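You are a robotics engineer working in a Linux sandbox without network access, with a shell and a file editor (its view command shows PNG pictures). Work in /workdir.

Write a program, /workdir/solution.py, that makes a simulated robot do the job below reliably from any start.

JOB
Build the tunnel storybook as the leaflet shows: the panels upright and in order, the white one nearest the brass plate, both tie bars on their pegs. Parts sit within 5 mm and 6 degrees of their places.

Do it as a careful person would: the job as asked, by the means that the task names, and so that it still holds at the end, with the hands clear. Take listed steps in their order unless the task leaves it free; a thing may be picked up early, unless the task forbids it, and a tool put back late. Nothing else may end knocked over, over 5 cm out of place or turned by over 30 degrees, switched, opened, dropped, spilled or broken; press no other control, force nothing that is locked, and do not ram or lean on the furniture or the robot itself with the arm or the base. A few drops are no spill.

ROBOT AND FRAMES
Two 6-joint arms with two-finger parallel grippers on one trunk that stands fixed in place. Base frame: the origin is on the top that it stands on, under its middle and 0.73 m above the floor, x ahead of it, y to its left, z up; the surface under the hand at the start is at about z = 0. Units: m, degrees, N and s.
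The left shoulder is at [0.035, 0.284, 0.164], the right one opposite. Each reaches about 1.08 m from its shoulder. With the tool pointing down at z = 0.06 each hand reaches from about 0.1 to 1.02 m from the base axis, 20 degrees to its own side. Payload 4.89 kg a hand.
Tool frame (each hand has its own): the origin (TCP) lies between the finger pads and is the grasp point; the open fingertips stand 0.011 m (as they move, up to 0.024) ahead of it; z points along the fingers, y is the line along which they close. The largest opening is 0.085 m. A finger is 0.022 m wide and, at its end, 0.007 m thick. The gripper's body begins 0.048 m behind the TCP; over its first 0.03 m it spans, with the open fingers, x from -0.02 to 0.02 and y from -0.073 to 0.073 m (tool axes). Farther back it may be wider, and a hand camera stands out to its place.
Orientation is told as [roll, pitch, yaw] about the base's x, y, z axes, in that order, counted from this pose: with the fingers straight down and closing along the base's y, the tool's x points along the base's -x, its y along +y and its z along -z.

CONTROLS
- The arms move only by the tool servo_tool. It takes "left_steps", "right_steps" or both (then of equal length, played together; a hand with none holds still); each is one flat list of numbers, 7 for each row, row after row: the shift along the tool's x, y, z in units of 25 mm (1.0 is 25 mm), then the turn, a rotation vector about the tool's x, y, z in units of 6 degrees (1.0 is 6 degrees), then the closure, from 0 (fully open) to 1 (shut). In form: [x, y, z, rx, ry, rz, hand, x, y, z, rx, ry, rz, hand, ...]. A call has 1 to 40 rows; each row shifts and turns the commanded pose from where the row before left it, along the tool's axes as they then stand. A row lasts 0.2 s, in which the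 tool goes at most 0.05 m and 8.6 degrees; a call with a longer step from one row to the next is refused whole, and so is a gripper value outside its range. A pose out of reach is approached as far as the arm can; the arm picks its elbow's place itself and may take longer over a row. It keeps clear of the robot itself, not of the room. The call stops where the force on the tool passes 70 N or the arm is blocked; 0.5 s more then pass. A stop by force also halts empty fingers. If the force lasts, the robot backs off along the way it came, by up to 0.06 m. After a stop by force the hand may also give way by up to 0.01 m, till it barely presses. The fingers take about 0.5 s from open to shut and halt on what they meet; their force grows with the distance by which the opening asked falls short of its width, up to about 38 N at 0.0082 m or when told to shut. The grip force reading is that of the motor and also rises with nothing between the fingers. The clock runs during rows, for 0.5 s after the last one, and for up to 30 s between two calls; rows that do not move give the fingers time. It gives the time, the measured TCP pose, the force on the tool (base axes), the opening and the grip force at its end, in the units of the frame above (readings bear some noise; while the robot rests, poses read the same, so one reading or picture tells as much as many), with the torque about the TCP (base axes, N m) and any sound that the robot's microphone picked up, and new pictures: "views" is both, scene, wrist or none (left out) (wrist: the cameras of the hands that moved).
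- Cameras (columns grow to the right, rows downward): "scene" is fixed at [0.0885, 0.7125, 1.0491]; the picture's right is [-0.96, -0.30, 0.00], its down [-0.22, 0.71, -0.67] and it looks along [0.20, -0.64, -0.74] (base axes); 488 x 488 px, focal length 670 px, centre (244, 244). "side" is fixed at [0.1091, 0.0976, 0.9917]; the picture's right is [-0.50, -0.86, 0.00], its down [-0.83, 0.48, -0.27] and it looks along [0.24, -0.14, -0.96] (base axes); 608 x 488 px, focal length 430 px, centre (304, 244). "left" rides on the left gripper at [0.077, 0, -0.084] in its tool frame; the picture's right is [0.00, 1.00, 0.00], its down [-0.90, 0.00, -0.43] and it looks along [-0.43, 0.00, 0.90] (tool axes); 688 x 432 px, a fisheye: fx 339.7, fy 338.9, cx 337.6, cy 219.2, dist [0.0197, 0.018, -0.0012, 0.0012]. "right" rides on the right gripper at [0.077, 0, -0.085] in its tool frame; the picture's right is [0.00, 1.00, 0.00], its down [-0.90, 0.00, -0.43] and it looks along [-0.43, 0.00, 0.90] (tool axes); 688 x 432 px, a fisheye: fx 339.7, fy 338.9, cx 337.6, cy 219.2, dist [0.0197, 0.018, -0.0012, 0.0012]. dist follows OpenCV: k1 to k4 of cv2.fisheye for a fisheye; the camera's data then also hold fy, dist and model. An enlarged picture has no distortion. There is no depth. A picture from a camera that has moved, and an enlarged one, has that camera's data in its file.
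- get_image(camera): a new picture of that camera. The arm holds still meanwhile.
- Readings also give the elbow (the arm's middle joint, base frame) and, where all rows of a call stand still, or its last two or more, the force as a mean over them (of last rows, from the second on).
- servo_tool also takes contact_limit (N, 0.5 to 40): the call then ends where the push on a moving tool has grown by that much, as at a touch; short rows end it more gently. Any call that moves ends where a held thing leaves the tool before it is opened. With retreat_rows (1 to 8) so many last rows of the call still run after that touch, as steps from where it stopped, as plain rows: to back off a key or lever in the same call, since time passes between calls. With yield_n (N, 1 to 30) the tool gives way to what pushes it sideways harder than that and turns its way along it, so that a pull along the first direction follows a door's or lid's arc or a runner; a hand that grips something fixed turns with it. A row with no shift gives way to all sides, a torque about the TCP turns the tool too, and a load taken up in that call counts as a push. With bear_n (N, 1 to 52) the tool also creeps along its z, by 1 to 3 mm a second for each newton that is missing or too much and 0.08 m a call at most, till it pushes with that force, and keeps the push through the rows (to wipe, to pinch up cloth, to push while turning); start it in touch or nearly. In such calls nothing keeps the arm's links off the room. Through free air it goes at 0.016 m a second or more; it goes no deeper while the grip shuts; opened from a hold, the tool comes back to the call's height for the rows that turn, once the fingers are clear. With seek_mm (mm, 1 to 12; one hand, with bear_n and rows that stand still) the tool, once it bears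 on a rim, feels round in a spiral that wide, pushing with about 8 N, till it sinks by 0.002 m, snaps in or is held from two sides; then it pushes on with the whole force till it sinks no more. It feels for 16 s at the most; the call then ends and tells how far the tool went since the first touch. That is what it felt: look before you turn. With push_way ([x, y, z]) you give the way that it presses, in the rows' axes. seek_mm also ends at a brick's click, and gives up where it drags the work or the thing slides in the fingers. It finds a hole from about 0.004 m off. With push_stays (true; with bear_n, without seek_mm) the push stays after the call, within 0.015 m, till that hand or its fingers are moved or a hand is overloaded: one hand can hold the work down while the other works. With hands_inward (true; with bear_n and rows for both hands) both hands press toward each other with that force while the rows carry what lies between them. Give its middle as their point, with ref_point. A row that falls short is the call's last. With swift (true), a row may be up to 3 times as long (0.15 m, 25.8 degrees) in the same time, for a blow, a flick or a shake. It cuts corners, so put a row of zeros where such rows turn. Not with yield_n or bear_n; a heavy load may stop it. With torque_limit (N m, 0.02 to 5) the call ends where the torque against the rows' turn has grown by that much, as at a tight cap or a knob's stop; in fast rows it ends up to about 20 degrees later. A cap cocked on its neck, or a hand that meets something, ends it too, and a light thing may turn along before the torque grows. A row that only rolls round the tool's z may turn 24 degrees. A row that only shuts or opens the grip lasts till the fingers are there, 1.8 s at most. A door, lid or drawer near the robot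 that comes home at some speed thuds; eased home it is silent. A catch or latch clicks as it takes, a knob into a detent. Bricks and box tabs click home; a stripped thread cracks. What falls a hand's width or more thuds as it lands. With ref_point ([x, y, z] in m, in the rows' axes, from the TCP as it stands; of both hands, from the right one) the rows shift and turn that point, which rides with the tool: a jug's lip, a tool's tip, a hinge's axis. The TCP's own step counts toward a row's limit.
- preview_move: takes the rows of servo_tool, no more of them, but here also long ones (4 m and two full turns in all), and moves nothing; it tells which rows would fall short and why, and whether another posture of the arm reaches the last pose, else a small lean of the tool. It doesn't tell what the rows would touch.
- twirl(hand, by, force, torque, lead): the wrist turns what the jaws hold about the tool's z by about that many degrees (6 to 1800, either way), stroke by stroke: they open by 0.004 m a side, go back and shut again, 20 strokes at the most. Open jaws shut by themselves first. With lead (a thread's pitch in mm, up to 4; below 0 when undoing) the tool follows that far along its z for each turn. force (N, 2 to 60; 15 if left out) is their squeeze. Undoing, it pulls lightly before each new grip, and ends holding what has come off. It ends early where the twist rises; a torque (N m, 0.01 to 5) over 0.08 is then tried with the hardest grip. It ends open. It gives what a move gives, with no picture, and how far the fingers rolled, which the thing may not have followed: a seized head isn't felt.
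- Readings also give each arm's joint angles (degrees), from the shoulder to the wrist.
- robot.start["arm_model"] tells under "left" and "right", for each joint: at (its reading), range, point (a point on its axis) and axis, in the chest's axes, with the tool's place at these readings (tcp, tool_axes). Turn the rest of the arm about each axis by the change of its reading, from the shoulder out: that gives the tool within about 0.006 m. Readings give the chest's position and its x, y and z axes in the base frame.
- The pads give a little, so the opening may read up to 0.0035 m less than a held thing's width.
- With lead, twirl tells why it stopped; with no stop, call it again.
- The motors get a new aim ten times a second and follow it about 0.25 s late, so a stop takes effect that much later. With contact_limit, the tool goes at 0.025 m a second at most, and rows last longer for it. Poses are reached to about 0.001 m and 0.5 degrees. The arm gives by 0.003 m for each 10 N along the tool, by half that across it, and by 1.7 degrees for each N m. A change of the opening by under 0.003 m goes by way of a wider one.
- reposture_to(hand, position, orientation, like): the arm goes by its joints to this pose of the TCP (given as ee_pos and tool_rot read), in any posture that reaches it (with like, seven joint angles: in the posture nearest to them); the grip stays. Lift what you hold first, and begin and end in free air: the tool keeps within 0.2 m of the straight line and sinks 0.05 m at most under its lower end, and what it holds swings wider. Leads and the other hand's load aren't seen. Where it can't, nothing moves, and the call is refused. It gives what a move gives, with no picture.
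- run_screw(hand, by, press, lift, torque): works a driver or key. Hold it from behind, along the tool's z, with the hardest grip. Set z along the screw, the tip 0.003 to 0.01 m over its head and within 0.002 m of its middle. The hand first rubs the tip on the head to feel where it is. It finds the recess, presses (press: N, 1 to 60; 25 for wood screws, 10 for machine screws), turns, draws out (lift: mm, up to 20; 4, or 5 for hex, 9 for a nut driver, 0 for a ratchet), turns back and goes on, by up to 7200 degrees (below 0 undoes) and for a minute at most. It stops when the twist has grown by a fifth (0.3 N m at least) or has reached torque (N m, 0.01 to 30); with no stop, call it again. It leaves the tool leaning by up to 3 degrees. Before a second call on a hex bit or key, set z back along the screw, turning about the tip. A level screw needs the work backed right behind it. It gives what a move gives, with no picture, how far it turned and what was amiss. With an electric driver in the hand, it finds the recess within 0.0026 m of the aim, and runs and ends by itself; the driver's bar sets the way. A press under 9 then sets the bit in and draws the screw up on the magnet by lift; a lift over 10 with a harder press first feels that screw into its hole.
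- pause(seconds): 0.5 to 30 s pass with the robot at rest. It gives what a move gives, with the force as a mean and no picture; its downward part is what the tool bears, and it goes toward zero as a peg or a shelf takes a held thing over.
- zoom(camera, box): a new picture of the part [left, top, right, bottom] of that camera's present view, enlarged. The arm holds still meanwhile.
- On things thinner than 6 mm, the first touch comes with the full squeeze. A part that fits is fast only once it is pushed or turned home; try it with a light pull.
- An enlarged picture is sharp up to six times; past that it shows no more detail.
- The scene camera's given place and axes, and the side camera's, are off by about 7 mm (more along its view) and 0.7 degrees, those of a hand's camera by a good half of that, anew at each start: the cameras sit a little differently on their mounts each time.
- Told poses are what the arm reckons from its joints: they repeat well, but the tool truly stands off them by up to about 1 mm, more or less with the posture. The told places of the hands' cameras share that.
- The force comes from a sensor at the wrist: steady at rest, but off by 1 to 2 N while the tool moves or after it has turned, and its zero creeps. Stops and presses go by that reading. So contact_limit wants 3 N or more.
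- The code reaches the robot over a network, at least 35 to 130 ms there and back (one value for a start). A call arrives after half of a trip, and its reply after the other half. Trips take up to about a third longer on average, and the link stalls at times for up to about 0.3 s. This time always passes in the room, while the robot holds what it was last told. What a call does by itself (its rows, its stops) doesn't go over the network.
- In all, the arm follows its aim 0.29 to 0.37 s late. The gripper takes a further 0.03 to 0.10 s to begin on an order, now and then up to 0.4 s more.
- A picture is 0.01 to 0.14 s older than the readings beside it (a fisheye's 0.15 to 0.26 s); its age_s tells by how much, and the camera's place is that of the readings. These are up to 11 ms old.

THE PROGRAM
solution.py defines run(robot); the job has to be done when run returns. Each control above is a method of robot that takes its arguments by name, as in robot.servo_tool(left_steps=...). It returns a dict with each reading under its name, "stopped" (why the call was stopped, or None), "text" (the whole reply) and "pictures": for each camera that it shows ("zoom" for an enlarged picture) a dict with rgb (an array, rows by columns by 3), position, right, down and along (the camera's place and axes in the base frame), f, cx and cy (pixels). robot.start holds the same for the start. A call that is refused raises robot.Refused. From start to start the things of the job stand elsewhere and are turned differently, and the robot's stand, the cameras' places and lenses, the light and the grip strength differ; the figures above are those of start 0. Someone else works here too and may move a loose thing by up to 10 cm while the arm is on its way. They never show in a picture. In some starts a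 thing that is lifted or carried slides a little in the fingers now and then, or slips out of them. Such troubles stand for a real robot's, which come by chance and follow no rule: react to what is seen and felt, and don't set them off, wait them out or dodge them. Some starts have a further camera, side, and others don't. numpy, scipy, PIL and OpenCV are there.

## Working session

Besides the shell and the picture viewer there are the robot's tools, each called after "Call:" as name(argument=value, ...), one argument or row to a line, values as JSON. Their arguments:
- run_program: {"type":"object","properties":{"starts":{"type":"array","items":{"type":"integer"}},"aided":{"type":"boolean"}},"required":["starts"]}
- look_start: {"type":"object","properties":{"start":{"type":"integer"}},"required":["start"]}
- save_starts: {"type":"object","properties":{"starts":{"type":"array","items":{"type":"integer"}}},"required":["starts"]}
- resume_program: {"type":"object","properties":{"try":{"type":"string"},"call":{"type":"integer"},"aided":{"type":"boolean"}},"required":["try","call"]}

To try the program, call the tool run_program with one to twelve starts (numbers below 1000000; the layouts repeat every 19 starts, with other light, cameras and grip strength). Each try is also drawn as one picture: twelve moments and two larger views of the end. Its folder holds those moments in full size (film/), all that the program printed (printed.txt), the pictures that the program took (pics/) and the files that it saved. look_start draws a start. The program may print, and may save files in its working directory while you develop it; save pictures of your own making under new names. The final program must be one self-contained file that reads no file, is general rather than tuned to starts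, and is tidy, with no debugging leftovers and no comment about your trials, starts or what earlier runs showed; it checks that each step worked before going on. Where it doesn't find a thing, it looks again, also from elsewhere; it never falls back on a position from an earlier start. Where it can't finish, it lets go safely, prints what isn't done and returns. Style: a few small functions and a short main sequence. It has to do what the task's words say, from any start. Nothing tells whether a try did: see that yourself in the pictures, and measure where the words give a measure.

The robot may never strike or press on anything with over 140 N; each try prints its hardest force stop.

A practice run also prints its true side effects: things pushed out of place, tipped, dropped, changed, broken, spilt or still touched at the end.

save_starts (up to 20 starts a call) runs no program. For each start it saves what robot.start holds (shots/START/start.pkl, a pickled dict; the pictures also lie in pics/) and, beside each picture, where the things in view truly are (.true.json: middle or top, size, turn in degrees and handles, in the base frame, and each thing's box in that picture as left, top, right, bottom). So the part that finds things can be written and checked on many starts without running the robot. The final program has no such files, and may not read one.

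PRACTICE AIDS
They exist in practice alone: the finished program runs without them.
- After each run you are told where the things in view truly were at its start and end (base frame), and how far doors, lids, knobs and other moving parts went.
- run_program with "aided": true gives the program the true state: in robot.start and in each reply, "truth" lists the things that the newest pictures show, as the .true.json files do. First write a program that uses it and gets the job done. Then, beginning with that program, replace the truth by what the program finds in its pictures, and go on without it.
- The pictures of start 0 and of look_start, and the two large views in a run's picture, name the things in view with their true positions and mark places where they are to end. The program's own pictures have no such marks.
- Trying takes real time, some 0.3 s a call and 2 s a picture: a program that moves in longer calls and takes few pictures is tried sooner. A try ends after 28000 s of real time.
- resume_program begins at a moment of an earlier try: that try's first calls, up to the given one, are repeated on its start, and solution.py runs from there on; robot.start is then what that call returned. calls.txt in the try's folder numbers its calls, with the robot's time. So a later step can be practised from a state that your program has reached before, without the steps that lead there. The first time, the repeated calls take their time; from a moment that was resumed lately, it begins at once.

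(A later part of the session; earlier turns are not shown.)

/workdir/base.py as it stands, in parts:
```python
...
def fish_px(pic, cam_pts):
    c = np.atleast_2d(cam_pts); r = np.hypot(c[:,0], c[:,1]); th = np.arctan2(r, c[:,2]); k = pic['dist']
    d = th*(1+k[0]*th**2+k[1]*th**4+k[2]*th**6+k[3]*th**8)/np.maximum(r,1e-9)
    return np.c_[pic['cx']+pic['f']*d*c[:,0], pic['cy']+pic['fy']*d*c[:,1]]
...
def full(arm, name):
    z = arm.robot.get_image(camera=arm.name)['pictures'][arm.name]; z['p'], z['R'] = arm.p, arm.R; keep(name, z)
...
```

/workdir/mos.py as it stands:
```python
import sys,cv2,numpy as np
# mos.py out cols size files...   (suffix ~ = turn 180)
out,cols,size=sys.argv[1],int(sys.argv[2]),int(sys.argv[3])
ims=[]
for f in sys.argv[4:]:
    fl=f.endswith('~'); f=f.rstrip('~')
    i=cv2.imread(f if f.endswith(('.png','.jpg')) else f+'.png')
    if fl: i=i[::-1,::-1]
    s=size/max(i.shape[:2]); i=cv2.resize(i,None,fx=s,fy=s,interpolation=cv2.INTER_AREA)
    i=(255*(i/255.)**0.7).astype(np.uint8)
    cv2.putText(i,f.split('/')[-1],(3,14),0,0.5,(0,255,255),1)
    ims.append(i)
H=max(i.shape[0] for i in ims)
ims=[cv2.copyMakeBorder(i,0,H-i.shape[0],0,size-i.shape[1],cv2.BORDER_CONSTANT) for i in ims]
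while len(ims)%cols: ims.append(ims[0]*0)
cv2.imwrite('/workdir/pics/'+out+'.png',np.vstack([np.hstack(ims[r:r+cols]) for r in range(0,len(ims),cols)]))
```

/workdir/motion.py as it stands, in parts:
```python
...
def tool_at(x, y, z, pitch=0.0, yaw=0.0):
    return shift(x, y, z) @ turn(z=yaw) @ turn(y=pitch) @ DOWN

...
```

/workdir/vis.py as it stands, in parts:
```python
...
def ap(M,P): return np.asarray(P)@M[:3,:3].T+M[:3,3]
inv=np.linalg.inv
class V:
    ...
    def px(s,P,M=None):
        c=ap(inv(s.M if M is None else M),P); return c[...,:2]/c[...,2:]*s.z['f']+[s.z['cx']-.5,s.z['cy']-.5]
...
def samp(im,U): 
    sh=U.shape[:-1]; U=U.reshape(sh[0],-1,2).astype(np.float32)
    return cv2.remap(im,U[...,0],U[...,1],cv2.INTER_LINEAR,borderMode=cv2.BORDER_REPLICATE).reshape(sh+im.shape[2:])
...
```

Call:
run_program(
  starts=[0,2,9,13,15,16],
  aided=true,
)

```text
start 0: the program ran to its end; ended at 17 s after 32 calls; force stops 0; side effects: none; picture: runs/009_start0/film.png
truly, at the start (base frame, m): black pleated side middle [0.457, 0.128, 0.069], turned 167.0 degrees; black pleated side middle [0.452, -0.294, 0.069], turned 176.0 degrees; white painted panel middle [0.357, -0.288, 0.051], turned -94.0 degrees; green painted panel middle [0.277, 0.169, 0.051], turned -103.0 degrees; yellow painted panel middle [0.268, -0.283, 0.051], turned -94.0 degrees; teal painted panel middle [0.409, 0.139, 0.051], turned -103.0 degrees; pink painted panel middle [0.402, -0.291, 0.051], turned -94.0 degrees; blue painted panel middle [0.321, 0.159, 0.051], turned -103.0 degrees; red painted panel middle [0.312, -0.286, 0.051], turned -94.0 degrees; orange painted panel middle [0.365, 0.149, 0.051], turned -103.0 degrees; dark tie bar middle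 [0.167, -0.347, 0.005], turned 80.0 degrees; dark tie bar middle [0.473, -0.094, 0.005], turned 80.0 degrees; storybook leaflet middle [0.624, -0.062, 0.133], turned -90.0 degrees; slotted rack middle [0.373, 0.147, 0.01], turned -103.0 degrees; slotted rack middle [0.365, -0.289, 0.01], turned -94.0 degrees; brown front cover middle [0.49, 0.442, 0.014], turned -90.0 degrees
truly, at the end (base frame, m): black pleated side middle [0.457, 0.128, 0.069], turned 167.0 degrees; black pleated side middle [0.452, -0.294, 0.069], turned 176.0 degrees; white painted panel middle [0.357, -0.288, 0.051], turned -94.0 degrees; green painted panel middle [0.277, 0.169, 0.051], turned -103.0 degrees; yellow painted panel middle [0.268, -0.283, 0.051], turned -94.0 degrees; teal painted panel middle [0.409, 0.139, 0.051], turned -103.0 degrees; pink painted panel middle [0.402, -0.291, 0.051], turned -94.0 degrees; blue painted panel middle [0.321, 0.159, 0.051], turned -103.0 degrees; red painted panel middle [0.312, -0.286, 0.051], turned -94.0 degrees; orange painted panel middle [0.365, 0.149, 0.051], turned -103.0 degrees; dark tie bar middle [0.167, -0.347, 0.005], turned 80.0 degrees; dark tie bar middle [0.473, -0.094, 0.005], turned 80.0 degrees; dark wooden plinth middle [0.34, -0.062, 0.019], turned -90.0 degrees; storybook leaflet middle [0.624, -0.062, 0.133], turned -90.0 degrees; slotted rack middle [0.365, -0.289, 0.01], turned -94.0 degrees; slotted rack middle [0.373, 0.147, 0.01], turned -103.0 degrees

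start 2: the program ran to its end; ended at 17 s after 21 calls; force stops 0; side effects: none; picture: runs/009_start2/film.png
truly, at the start (base frame, m): black pleated side middle [0.33, 0.039, 0.069], turned 177.0 degrees; black pleated side middle [0.403, -0.39, 0.069], turned -163.0 degrees; white painted panel middle [0.312, -0.417, 0.051], turned -73.0 degrees; green painted panel middle [0.146, 0.05, 0.051], turned -93.0 degrees; yellow painted panel middle [0.226, -0.442, 0.051], turned -73.0 degrees; teal painted panel middle [0.281, 0.042, 0.051], turned -93.0 degrees; pink painted panel middle [0.355, -0.404, 0.051], turned -73.0 degrees; blue painted panel middle [0.191, 0.047, 0.051], turned -93.0 degrees; red painted panel middle [0.269, -0.429, 0.051], turned -73.0 degrees; orange painted panel middle [0.236, 0.045, 0.051], turned -93.0 degrees; dark tie bar middle [0.096, -0.151, 0.005], turned -2.0 degrees; dark tie bar middle [0.419, -0.152, 0.005], turned -72.0 degrees; storybook leaflet middle [0.572, -0.192, 0.133], turned -92.0 degrees; slotted rack middle [0.32, -0.414, 0.01], turned -73.0 degrees; slotted rack middle [0.244, 0.044, 0.01], turned -93.0 degrees; brown front cover middle [0.44, 0.342, 0.014], turned -90.0 degrees
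truly, at the end (base frame, m): black pleated side middle [0.33, 0.039, 0.069], turned 177.0 degrees; black pleated side middle [0.403, -0.39, 0.069], turned -163.0 degrees; white painted panel middle [0.312, -0.417, 0.051], turned -73.0 degrees; green painted panel middle [0.146, 0.05, 0.051], turned -93.0 degrees; yellow painted panel middle [0.226, -0.442, 0.051], turned -73.0 degrees; teal painted panel middle [0.281, 0.042, 0.051], turned -93.0 degrees; pink painted panel middle [0.355, -0.404, 0.051], turned -73.0 degrees; blue painted panel middle [0.191, 0.047, 0.051], turned -93.0 degrees; red painted panel middle [0.269, -0.429, 0.051], turned -73.0 degrees; orange painted panel middle [0.236, 0.045, 0.051], turned -93.0 degrees; dark tie bar middle [0.096, -0.151, 0.005], turned -2.0 degrees; dark tie bar middle [0.419, -0.152, 0.005], turned -72.0 degrees; dark wooden plinth middle [0.29, -0.162, 0.019], turned -90.0 degrees; storybook leaflet middle [0.572, -0.192, 0.133], turned -92.0 degrees; slotted rack middle [0.244, 0.044, 0.01], turned -93.0 degrees; slotted rack middle [0.32, -0.414, 0.01], turned -73.0 degrees
truly, parts that move: orange page flap turns from 180 (shut) to 0 (open) degrees: -0 at the start, -0 to -0 on the way, -0 at the end

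start 9: the program ran to its end; ended at 19 s after 22 calls; force stops 0; side effects: none; picture: runs/009_start9/film.png
truly, at the start (base frame, m): black pleated side middle [0.412, 0.134, 0.069], turned 168.0 degrees; black pleated side middle [0.359, -0.31, 0.069], turned 172.0 degrees; white painted panel middle [0.265, -0.297, 0.051], turned -98.0 degrees; green painted panel middle [0.231, 0.173, 0.051], turned -102.0 degrees; yellow painted panel middle [0.176, -0.284, 0.051], turned -98.0 degrees; teal painted panel middle [0.363, 0.144, 0.051], turned -102.0 degrees; pink painted panel middle [0.31, -0.303, 0.051], turned -98.0 degrees; blue painted panel middle [0.275, 0.163, 0.051], turned -102.0 degrees; red painted panel middle [0.221, -0.29, 0.051], turned -98.0 degrees; orange painted panel middle [0.319, 0.154, 0.051], turned -102.0 degrees; dark tie bar middle [0.147, -0.146, 0.005], turned 5.0 degrees; dark tie bar middle [0.479, -0.09, 0.005], turned 70.0 degrees; storybook leaflet middle [0.624, -0.062, 0.133], turned -90.0 degrees; brown front cover middle [0.49, 0.442, 0.014], turned -90.0 degrees; orange page flap middle [0.405, 0.42, 0.012], turned to -0.0 degrees (shut 180.0, open 0.0); binding leaflet middle [0.624, 0.713, 0.133], turned -90.0 degrees
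truly, at the end (base frame, m): black pleated side middle [0.412, 0.134, 0.069], turned 168.0 degrees; black pleated side middle [0.359, -0.31, 0.069], turned 172.0 degrees; white painted panel middle [0.265, -0.297, 0.051], turned -98.0 degrees; green painted panel middle [0.231, 0.173, 0.051], turned -102.0 degrees; yellow painted panel middle [0.176, -0.284, 0.051], turned -98.0 degrees; teal painted panel middle [0.363, 0.144, 0.051], turned -102.0 degrees; pink painted panel middle [0.31, -0.303, 0.051], turned -98.0 degrees; blue painted panel middle [0.275, 0.163, 0.051], turned -102.0 degrees; red painted panel middle [0.221, -0.29, 0.051], turned -98.0 degrees; orange painted panel middle [0.319, 0.154, 0.051], turned -102.0 degrees; dark tie bar middle [0.147, -0.146, 0.005], turned 5.0 degrees; dark tie bar middle [0.479, -0.09, 0.005], turned 70.0 degrees; dark wooden plinth middle [0.34, -0.062, 0.019], turned -90.0 degrees; storybook leaflet middle [0.624, -0.062, 0.133], turned -90.0 degrees; slotted rack middle [0.327, 0.152, 0.01], turned -102.0 degrees; slotted rack middle [0.273, -0.298, 0.01], turned -98.0 degrees
truly, parts that move: orange page flap turns from 180 (shut) to 0 (open) degrees: -0 at the start, -0 to -0 on the way, -0 at the end

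start 13: the program ran to its end; ended at 19 s after 22 calls; force stops 0; side effects: none; picture: runs/009_start13/film.png
truly, at the start (base frame, m): black pleated side middle [0.395, 0.168, 0.069], turned -161.0 degrees; black pleated side middle [0.513, -0.323, 0.069], turned 178.0 degrees; white painted panel middle [0.418, -0.32, 0.051], turned -92.0 degrees; green painted panel middle [0.221, 0.107, 0.051], turned -71.0 degrees; yellow painted panel middle [0.328, -0.317, 0.051], turned -92.0 degrees; teal painted panel middle [0.348, 0.152, 0.051], turned -71.0 degrees; pink painted panel middle [0.463, -0.322, 0.051], turned -92.0 degrees; blue painted panel middle [0.263, 0.122, 0.051], turned -71.0 degrees; red painted panel middle [0.373, -0.319, 0.051], turned -92.0 degrees; orange painted panel middle [0.306, 0.137, 0.051], turned -71.0 degrees; dark tie bar middle [0.137, -0.147, 0.005], turned -113.0 degrees; dark tie bar middle [0.533, -0.093, 0.005], turned -95.0 degrees; storybook leaflet middle [0.669, -0.139, 0.133], turned -88.0 degrees; brown front cover middle [0.54, 0.393, 0.014], turned -90.0 degrees; orange page flap middle [0.455, 0.37, 0.012], turned to -0.0 degrees (shut 180.0, open 0.0); slotted rack middle [0.426, -0.32, 0.01], turned -92.0 degrees
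truly, at the end (base frame, m): black pleated side middle [0.395, 0.168, 0.069], turned -161.0 degrees; black pleated side middle [0.513, -0.323, 0.069], turned 178.0 degrees; white painted panel middle [0.418, -0.32, 0.051], turned -92.0 degrees; green painted panel middle [0.221, 0.107, 0.051], turned -71.0 degrees; yellow painted panel middle [0.328, -0.317, 0.051], turned -92.0 degrees; teal painted panel middle [0.348, 0.152, 0.051], turned -71.0 degrees; pink painted panel middle [0.463, -0.322, 0.051], turned -92.0 degrees; blue painted panel middle [0.263, 0.122, 0.051], turned -71.0 degrees; red painted panel middle [0.373, -0.319, 0.051], turned -92.0 degrees; orange painted panel middle [0.306, 0.137, 0.051], turned -71.0 degrees; dark tie bar middle [0.137, -0.147, 0.005], turned -113.0 degrees; dark tie bar middle [0.533, -0.093, 0.005], turned -95.0 degrees; dark wooden plinth middle [0.39, -0.112, 0.019], turned -90.0 degrees; slotted rack middle [0.313, 0.14, 0.01], turned -71.0 degrees; storybook leaflet middle [0.669, -0.139, 0.133], turned -88.0 degrees; slotted rack middle [0.426, -0.32, 0.01], turned -92.0 degrees
truly, parts that move: orange page flap turns from 180 (shut) to 0 (open) degrees: -0 at the start, -0 to -0 on the way, -0 at the end

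start 15: the program ran to its end; ended at 17 s after 22 calls; force stops 0; side effects: none; picture: runs/009_start15/film.png
truly, at the start (base frame, m): black pleated side middle [0.457, 0.197, 0.069], turned -180.0 degrees; black pleated side middle [0.411, -0.296, 0.069], turned 174.0 degrees; white painted panel middle [0.317, -0.287, 0.051], turned -96.0 degrees; green painted panel middle [0.273, 0.196, 0.051], turned -90.0 degrees; yellow painted panel middle [0.227, -0.278, 0.051], turned -96.0 degrees; teal painted panel middle [0.408, 0.196, 0.051], turned -90.0 degrees; pink painted panel middle [0.362, -0.291, 0.051], turned -96.0 degrees; blue painted panel middle [0.318, 0.196, 0.051], turned -90.0 degrees; red painted panel middle [0.272, -0.283, 0.051], turned -96.0 degrees; orange painted panel middle [0.363, 0.196, 0.051], turned -90.0 degrees; dark tie bar middle [0.095, 0.051, 0.005], turned 71.0 degrees; dark tie bar middle [0.474, -0.087, 0.005], turned -96.0 degrees; storybook leaflet middle [0.607, -0.095, 0.133], turned -89.0 degrees; brown front cover middle [0.49, 0.442, 0.014], turned -90.0 degrees; orange page flap middle [0.405, 0.42, 0.012], turned to -0.0 degrees (shut 180.0, open 0.0); orange fold-up page middle [0.35, 0.442, 0.012], turned -90.0 degrees
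truly, at the end (base frame, m): black pleated side middle [0.457, 0.197, 0.069], turned -180.0 degrees; black pleated side middle [0.411, -0.296, 0.069], turned 174.0 degrees; white painted panel middle [0.317, -0.287, 0.051], turned -96.0 degrees; green painted panel middle [0.273, 0.196, 0.051], turned -90.0 degrees; yellow painted panel middle [0.227, -0.278, 0.051], turned -96.0 degrees; teal painted panel middle [0.408, 0.196, 0.051], turned -90.0 degrees; pink painted panel middle [0.362, -0.291, 0.051], turned -96.0 degrees; blue painted panel middle [0.318, 0.196, 0.051], turned -90.0 degrees; red painted panel middle [0.272, -0.283, 0.051], turned -96.0 degrees; orange painted panel middle [0.363, 0.196, 0.051], turned -90.0 degrees; dark tie bar middle [0.095, 0.051, 0.005], turned 71.0 degrees; dark tie bar middle [0.474, -0.087, 0.005], turned -96.0 degrees; dark wooden plinth middle [0.34, -0.062, 0.019], turned -90.0 degrees; storybook leaflet middle [0.607, -0.095, 0.133], turned -89.0 degrees; slotted rack middle [0.325, -0.288, 0.01], turned -96.0 degrees; slotted rack middle [0.371, 0.196, 0.01], turned -90.0 degrees
truly, parts that move: orange page flap turns from 180 (shut) to 0 (open) degrees: -0 at the start, -0 to -0 on the way, -0 at the end

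start 16: the program ran to its end; ended at 17 s after 22 calls; force stops 0; side effects: none; picture: runs/009_start16/film.png
truly, at the start (base frame, m): black pleated side middle [0.431, 0.191, 0.069], turned -164.0 degrees; black pleated side middle [0.433, -0.35, 0.069], turned 166.0 degrees; white painted panel middle [0.342, -0.326, 0.051], turned -104.0 degrees; green painted panel middle [0.253, 0.141, 0.051], turned -74.0 degrees; yellow painted panel middle [0.254, -0.304, 0.051], turned -104.0 degrees; teal painted panel middle [0.383, 0.178, 0.051], turned -74.0 degrees; pink painted panel middle [0.385, -0.337, 0.051], turned -104.0 degrees; blue painted panel middle [0.297, 0.154, 0.051], turned -74.0 degrees; red painted panel middle [0.298, -0.315, 0.051], turned -104.0 degrees; orange painted panel middle [0.34, 0.166, 0.051], turned -74.0 degrees; dark tie bar middle [0.191, -0.019, 0.005], turned -124.0 degrees; dark tie bar middle [0.145, -0.186, 0.005], turned 175.0 degrees; storybook leaflet middle [0.605, -0.14, 0.133], turned -93.0 degrees; slotted rack middle [0.349, -0.328, 0.01], turned -104.0 degrees; dark wooden plinth middle [0.34, -0.062, 0.019], turned -90.0 degrees; brown front cover middle [0.49, 0.442, 0.014], turned -90.0 degrees
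truly, at the end (base frame, m): black pleated side middle [0.431, 0.191, 0.069], turned -164.0 degrees; black pleated side middle [0.433, -0.35, 0.069], turned 166.0 degrees; white painted panel middle [0.342, -0.326, 0.051], turned -104.0 degrees; green painted panel middle [0.253, 0.141, 0.051], turned -74.0 degrees; yellow painted panel middle [0.254, -0.304, 0.051], turned -104.0 degrees; teal painted panel middle [0.383, 0.178, 0.051], turned -74.0 degrees; pink painted panel middle [0.385, -0.337, 0.051], turned -104.0 degrees; blue painted panel middle [0.297, 0.154, 0.051], turned -74.0 degrees; red painted panel middle [0.298, -0.315, 0.051], turned -104.0 degrees; orange painted panel middle [0.34, 0.166, 0.051], turned -74.0 degrees; dark tie bar middle [0.191, -0.019, 0.005], turned -124.0 degrees; dark tie bar middle [0.145, -0.186, 0.005], turned 175.0 degrees; dark wooden plinth middle [0.34, -0.062, 0.019], turned -90.0 degrees; storybook leaflet middle [0.605, -0.14, 0.133], turned -93.0 degrees; slotted rack middle [0.348, 0.168, 0.01], turned -74.0 degrees; slotted rack middle [0.349, -0.328, 0.01], turned -104.0 degrees
```

```bash
cd /workdir; for d in runs/009*; do echo $d; cat $d/o.txt | cut -c1-230; done; cd runs; python3 ../mos.py a 3 600 009_start{2,13,16}/{A,C,D}~
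```

```text
runs/009_start0
[44.3, 1.1, 0.0, 27.8, 29.0, 90.0, 24.5] [0.0611, -0.4089, 0.5891]
B [ 77.46   0.   -84.32] [-25.4    0.27  89.99] [ 0.08 -0.3   0.85] [-0.17  0.1  -0.1 ]
C [ 78.26   0.8  -84.55] [-25.62   0.02  89.91] [0.54 0.   0.03] [ 0.04 -0.1  -0.09]
A [ 78.26   0.6  -84.21] [-25.71   0.19  90.22] [ 0.33 -0.    0.71] [-0.05 -0.2   0.19]
D [ 77.8  -1.2 -85.2] [-25.44   0.06  89.98] [ 0.2 -0.8 -0.2] [ 0.   0.  -0.1]
black pleated side [0.457, 0.128] [(0, 0), (180, 0)]
black pleated side [0.452, -0.294] [(0, 0), (180, 0)]
green painted panel [0.277, 0.169] [(0, 0), (180, 0)]
yellow painted panel [0.268, -0.283] [(0, 0), (180, 0)]
dark tie bar [0.167, -0.347] ['the arm would meet the other arm;', "the arm would meet the robot's bo", 'the arm would meet the other arm;', "the arm would meet the robot's bo", 'the arm would meet the other arm;', "the arm would 
dark tie bar [0.473, -0.094] [(0, 0), (180, 0)]
runs/009_start13
[44.5, 1.1, 0.0, 27.9, 29.1, 90.3, 24.7] [0.0609, -0.4088, 0.5889]
B [ 77.49  -1.1  -84.42] [-25.72   0.04  89.82] [ 0.5  -0.2   0.45] [-0.07 -0.1  -0.1 ]
C [ 77.22  -1.   -84.92] [-25.74   0.28  90.11] [0.36 0.1  0.17] [-0.28 -0.1   0.18]
A [ 77.59  -0.6  -84.81] [-25.6    0.32  90.07] [0.7 0.  0.5] [-0.33 -0.    0.1 ]
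D [ 76.2   0.3 -85.1] [-25.54   0.01  89.95] [ 0.2 -0.3 -0.1] [ 0.1 -0.1  0. ]
black pleated side [0.395, 0.168] [(0, 0), (180, 0)]
black pleated side [0.513, -0.323] [(0, -10), (180, 10)]
green painted panel [0.221, 0.107] [(0, 0), (180, 0)]
yellow painted panel [0.328, -0.317] [(0, 0), (180, 0)]
dark tie bar [0.137, -0.147] [(0, 0), (180, 0)]
dark tie bar [0.533, -0.093] [(0, 0), (180, 0)]
runs/009_start15
[44.4, 1.4, 0.0, 27.5, 28.8, 90.0, 24.5] [0.0618, -0.408, 0.5889]
B [ 76.3   -1.1  -85.77] [-25.58   0.09  90.04] [-0.52 -0.   -0.76] [-0.2 -0.   0. ]
C [ 76.89  -0.9  -85.63] [-25.48   0.13  90.05] [ 0.08 -0.2  -0.4 ] [-0.2  0.  -0. ]
A [ 76.54   0.2  -85.5 ] [-25.35  -0.15  90.17] [ 0.08  0.4  -0.29] [0.07 0.2  0.1 ]
D [ 76.    0.3 -85.3] [-25.4    0.    89.98] [-0.3  0.  -0.3] [ 0.1  0.1 -0.1]
black pleated side [0.457, 0.197] [(0, 0), (180, 0)]
black pleated side [0.411, -0.296] [(0, 0), (180, 0)]
green painted panel [0.273, 0.196] [(0, 0), (180, 0)]
yellow painted panel [0.227, -0.278] [(0, 0), (180, 0)]
dark tie bar [0.095, 0.051] [(0, 0), (180, 0)]
dark tie bar [0.474, -0.087] [(0, 0), (180, 0)]
runs/009_start16
[44.4, 1.1, 0.0, 27.8, 29.1, 90.2, 24.4] [0.0611, -0.409, 0.589]
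B [ 77.36  -0.9  -85.08] [-25.7    0.17  89.97] [ 0.49  0.   -0.28] [-0.17 -0.2  -0.1 ]
C [ 76.67  -0.9  -85.4 ] [-25.55  -0.01  89.89] [-0.01 -0.1  -0.45] [ 0.04 -0.1  -0.09]
A [ 76.24  -0.9  -85.17] [-25.52   0.01  89.92] [-0.39 -0.2   0.31] [-0.07  0.   -0.1 ]
D [ 76.7   0.  -85.6] [-25.66   0.11  90.08] [ 0.1 -0.5 -0.7] [-0.1 -0.2  0.1]
black pleated side [0.431, 0.191] [(0, 0), (180, 0)]
black pleated side [0.433, -0.35] [(0, -10), (180, 10)]
green painted panel [0.253, 0.141] [(0, 0), (180, 0)]
yellow painted panel [0.254, -0.304] [(0, 0), (180, 0)]
dark tie bar [0.191, -0.019] [(0, 0), (180, 0)]
dark tie bar [0.145, -0.186] [(0, 0), (180, 0)]
runs/009_start2
[44.3, 1.4, 0.0, 27.4, 28.7, 89.9, 24.3] [0.0619, -0.4079, 0.589]
B [ 77.55  -0.3  -85.03] [-25.45  -0.01  89.88] [ 0.03  0.5  -0.1 ] [-0.1  0.1  0. ]
C [ 77.71  -0.6  -85.25] [-25.53  -0.07  89.84] [ 0.08 -0.2  -0.4 ] [-0.06  0.   -0.09]
A [ 77.38  -0.2  -85.17] [-25.4   -0.02  89.87] [-0.03  0.6   0.1 ] [0.  0.1 0. ]
D [ 76.6  -1.3 -85. ] [-25.56   0.17  89.62] [0.  0.  0.3] [-0.1 -0.1 -0.3]
black pleated side [0.33, 0.039] [(0, 0), (180, 0)]
black pleated side [0.403, -0.39] [(0, -10), (180, 10)]
green painted panel [0.146, 0.05] [(0, 0), (180, 0)]
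yellow painted panel [0.226, -0.442] [(0, -10)]
dark tie bar [0.096, -0.151] [(0, 0), (180, 0)]
dark tie bar [0.419, -0.152] [(0, 0), (180, 0)]
runs/009_start9
[44.6, 1.0, 0.0, 28.1, 29.4, 90.2, 24.6] [0.0599, -0.4098, 0.589]
B [ 77.77   1.2  -85.07] [-25.39  -0.14  89.97] [0.43 0.5  0.32] [ 0.1  0.1 -0. ]
C [ 77.76   0.6  -84.89] [-25.41  -0.12  89.9 ] [ 0.4  -0.3  -0.15] [ 0.04  0.   -0.09]
A [ 77.37   0.5  -84.76] [-25.43   0.02  89.8 ] [-0.1  -0.2   0.39] [-0.05  0.   -0.19]
D [ 78.1  -1.  -85.4] [-25.51  -0.05  89.75] [ 0.3 -0.3 -0.2] [ 0.   0.  -0.2]
black pleated side [0.412, 0.134] [(0, 0), (180, 0)]
black pleated side [0.359, -0.31] [(0, 0), (180, 0)]
green painted panel [0.231, 0.173] [(0, 0), (180, 0)]
yellow painted panel [0.176, -0.284] [(0, 0), (180, 0)]
dark tie bar [0.147, -0.146] [(0, 0), (180, 0)]
dark tie bar [0.479, -0.09] [(0, 0), (180, 0)]
```

View /workdir/pics/a.png

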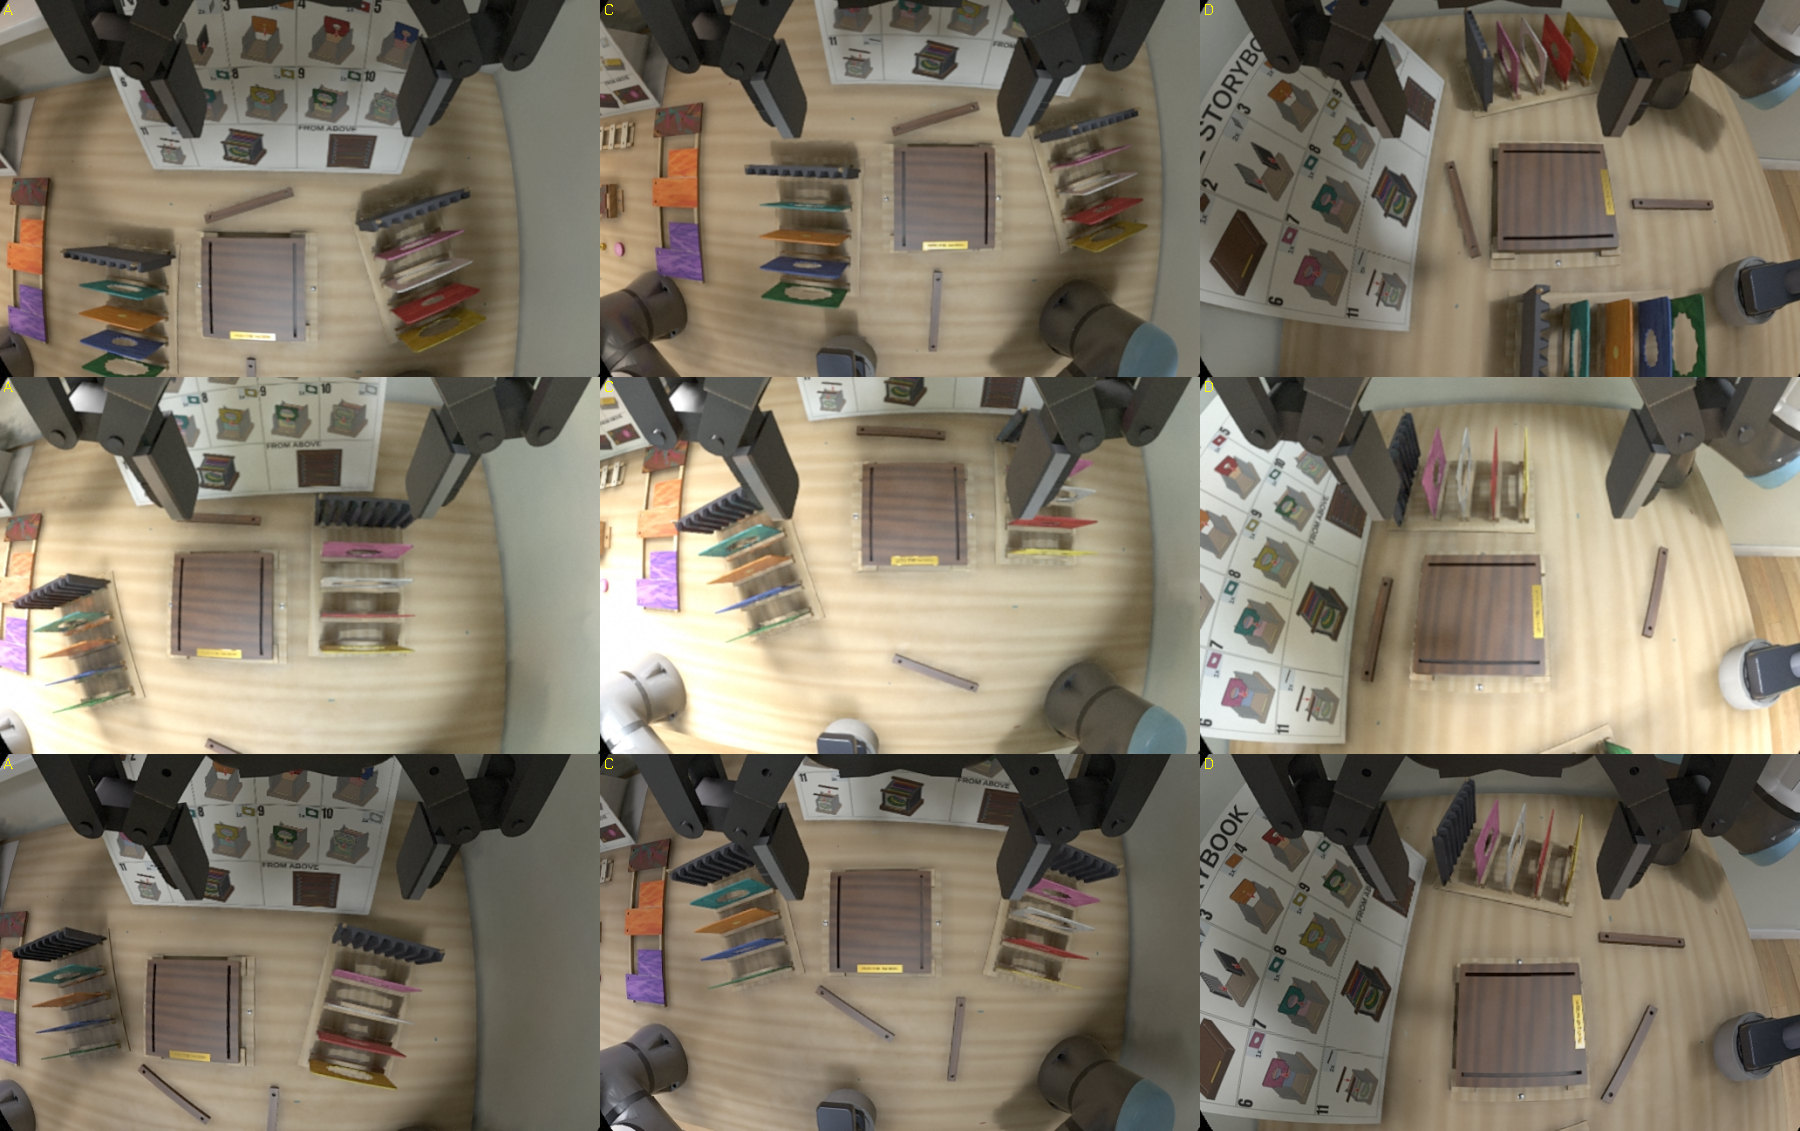

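```bash
cd /workdir
cat > c4.py <<'E'
from vis import *
from base import fish_px
import glob,collections
S=collections.defaultdict(list)
for d in sorted(glob.glob('runs/009*')):
    th=pickle.load(open(d+'/things.pkl','rb'))
    for n in 'ABCD':
        v=V(f'{d}/{n}'); px=lambda P:fish_px(v.z,ap(inv(v.M),P))-.5
        l=np.log(v.im+8); ch=np.dstack([l[...,0]-l[...,1],l[...,2]-l[...,1],l.mean(2)])
        g=np.array([[x,y,0] for x in np.arange(.15,.5,.01) for y in np.arange(-.5,.3,.01)]); tab=np.median(samp(ch,px(g)),0); S['table'].append(tab)
        for t in th.values():
            if not any(w in t['name'] for w in('painted','pleated','tie','plinth')): continue
            y=np.radians(t['yaw']+(90 if 'pleat' in t['name'] else 0)); u=np.array([np.cos(y),np.sin(y),0]); w=np.cross([0,0,1],u); c=np.array(t['centre']); c[2]=t['foot_top_z'][1]-(0.02 if 'pleat' in t['name'] else 0.006 if 'painted' in t['name'] else 0)
            cs=[]
            for o in np.arange(-.007,.0071,.001):
                U=px(c+w*o+u*np.linspace(-.045,.045,20)[:,None])
                if U[:,1].min()<0 or U[:,1].max()>265: break
                cs.append(np.median(samp(ch,U),0)-tab)
            else:
                cs=np.array(cs); S[' '.join(t['name'].split()[:2])].append(cs[np.argmax(np.hypot(cs[:,0],cs[:,1]))])
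im=np.full((800,800,3),255,np.uint8)
col=dict(black=(0,0,0),white=(170,170,170),green=(0,160,0),yellow=(0,210,210),teal=(160,160,0),pink=(200,100,255),blue=(255,0,0),red=(0,0,255),orange=(0,130,255),dark=(30,60,110))
for k,a in S.items():
    a=np.array(a); print(k,len(a),np.median(a,0),a.min(0),a.max(0))
    if k!='table':
        for p in a: cv2.circle(im,(int(400+p[0]*280),int(450-p[1]*280)),3,col[k.split()[0]],-1 if 'wood' not in k else 1)
cv2.drawMarker(im,(400,450),(0,0,0)); cv2.imwrite('pics/a.png',im)
E
python3 c4.py
```

```text
table 24 [ 0.13 -0.25  4.82] [ 0.09 -0.29  4.25] [ 0.15 -0.21  5.06]
black pleated 24 [-0.16  0.32 -0.9 ] [-0.2   0.27 -1.51] [-0.05  0.34 -0.31]
white painted 16 [-0.1   0.17  0.25] [-0.13  0.12 -0.08] [-0.01  0.2   0.39]
green painted 16 [-0.72 -0.21 -0.55] [-0.87 -0.35 -1.09] [-0.26 -0.09 -0.19]
yellow painted 17 [ 0.09 -0.7  -0.52] [-0.04 -1.17 -0.95] [ 0.22 -0.31  0.05]
teal painted 13 [-0.7   0.19 -0.33] [-0.92  0.04 -0.94] [-0.33  0.23 -0.14]
pink painted 13 [ 0.43  0.46 -0.18] [ 0.21  0.26 -0.65] [0.49 0.53 0.02]
blue painted 18 [-0.31  0.75 -0.45] [-0.51  0.47 -0.89] [-0.11  0.9   0.01]
red painted 17 [ 0.8   0.09 -0.73] [ 0.2   0.02 -1.08] [ 1.08  0.15 -0.43]
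orange painted 16 [ 0.38 -0.56 -0.38] [ 0.14 -0.89 -0.81] [ 0.5  -0.09  0.12]
dark tie 31 [ 0.12  0.03 -0.42] [-0.08 -0.28 -1.73] [0.23 0.24 0.04]
dark wooden 23 [ 0.05  0.13 -0.32] [-0.06  0.09 -0.65] [0.1  0.23 0.04]
```

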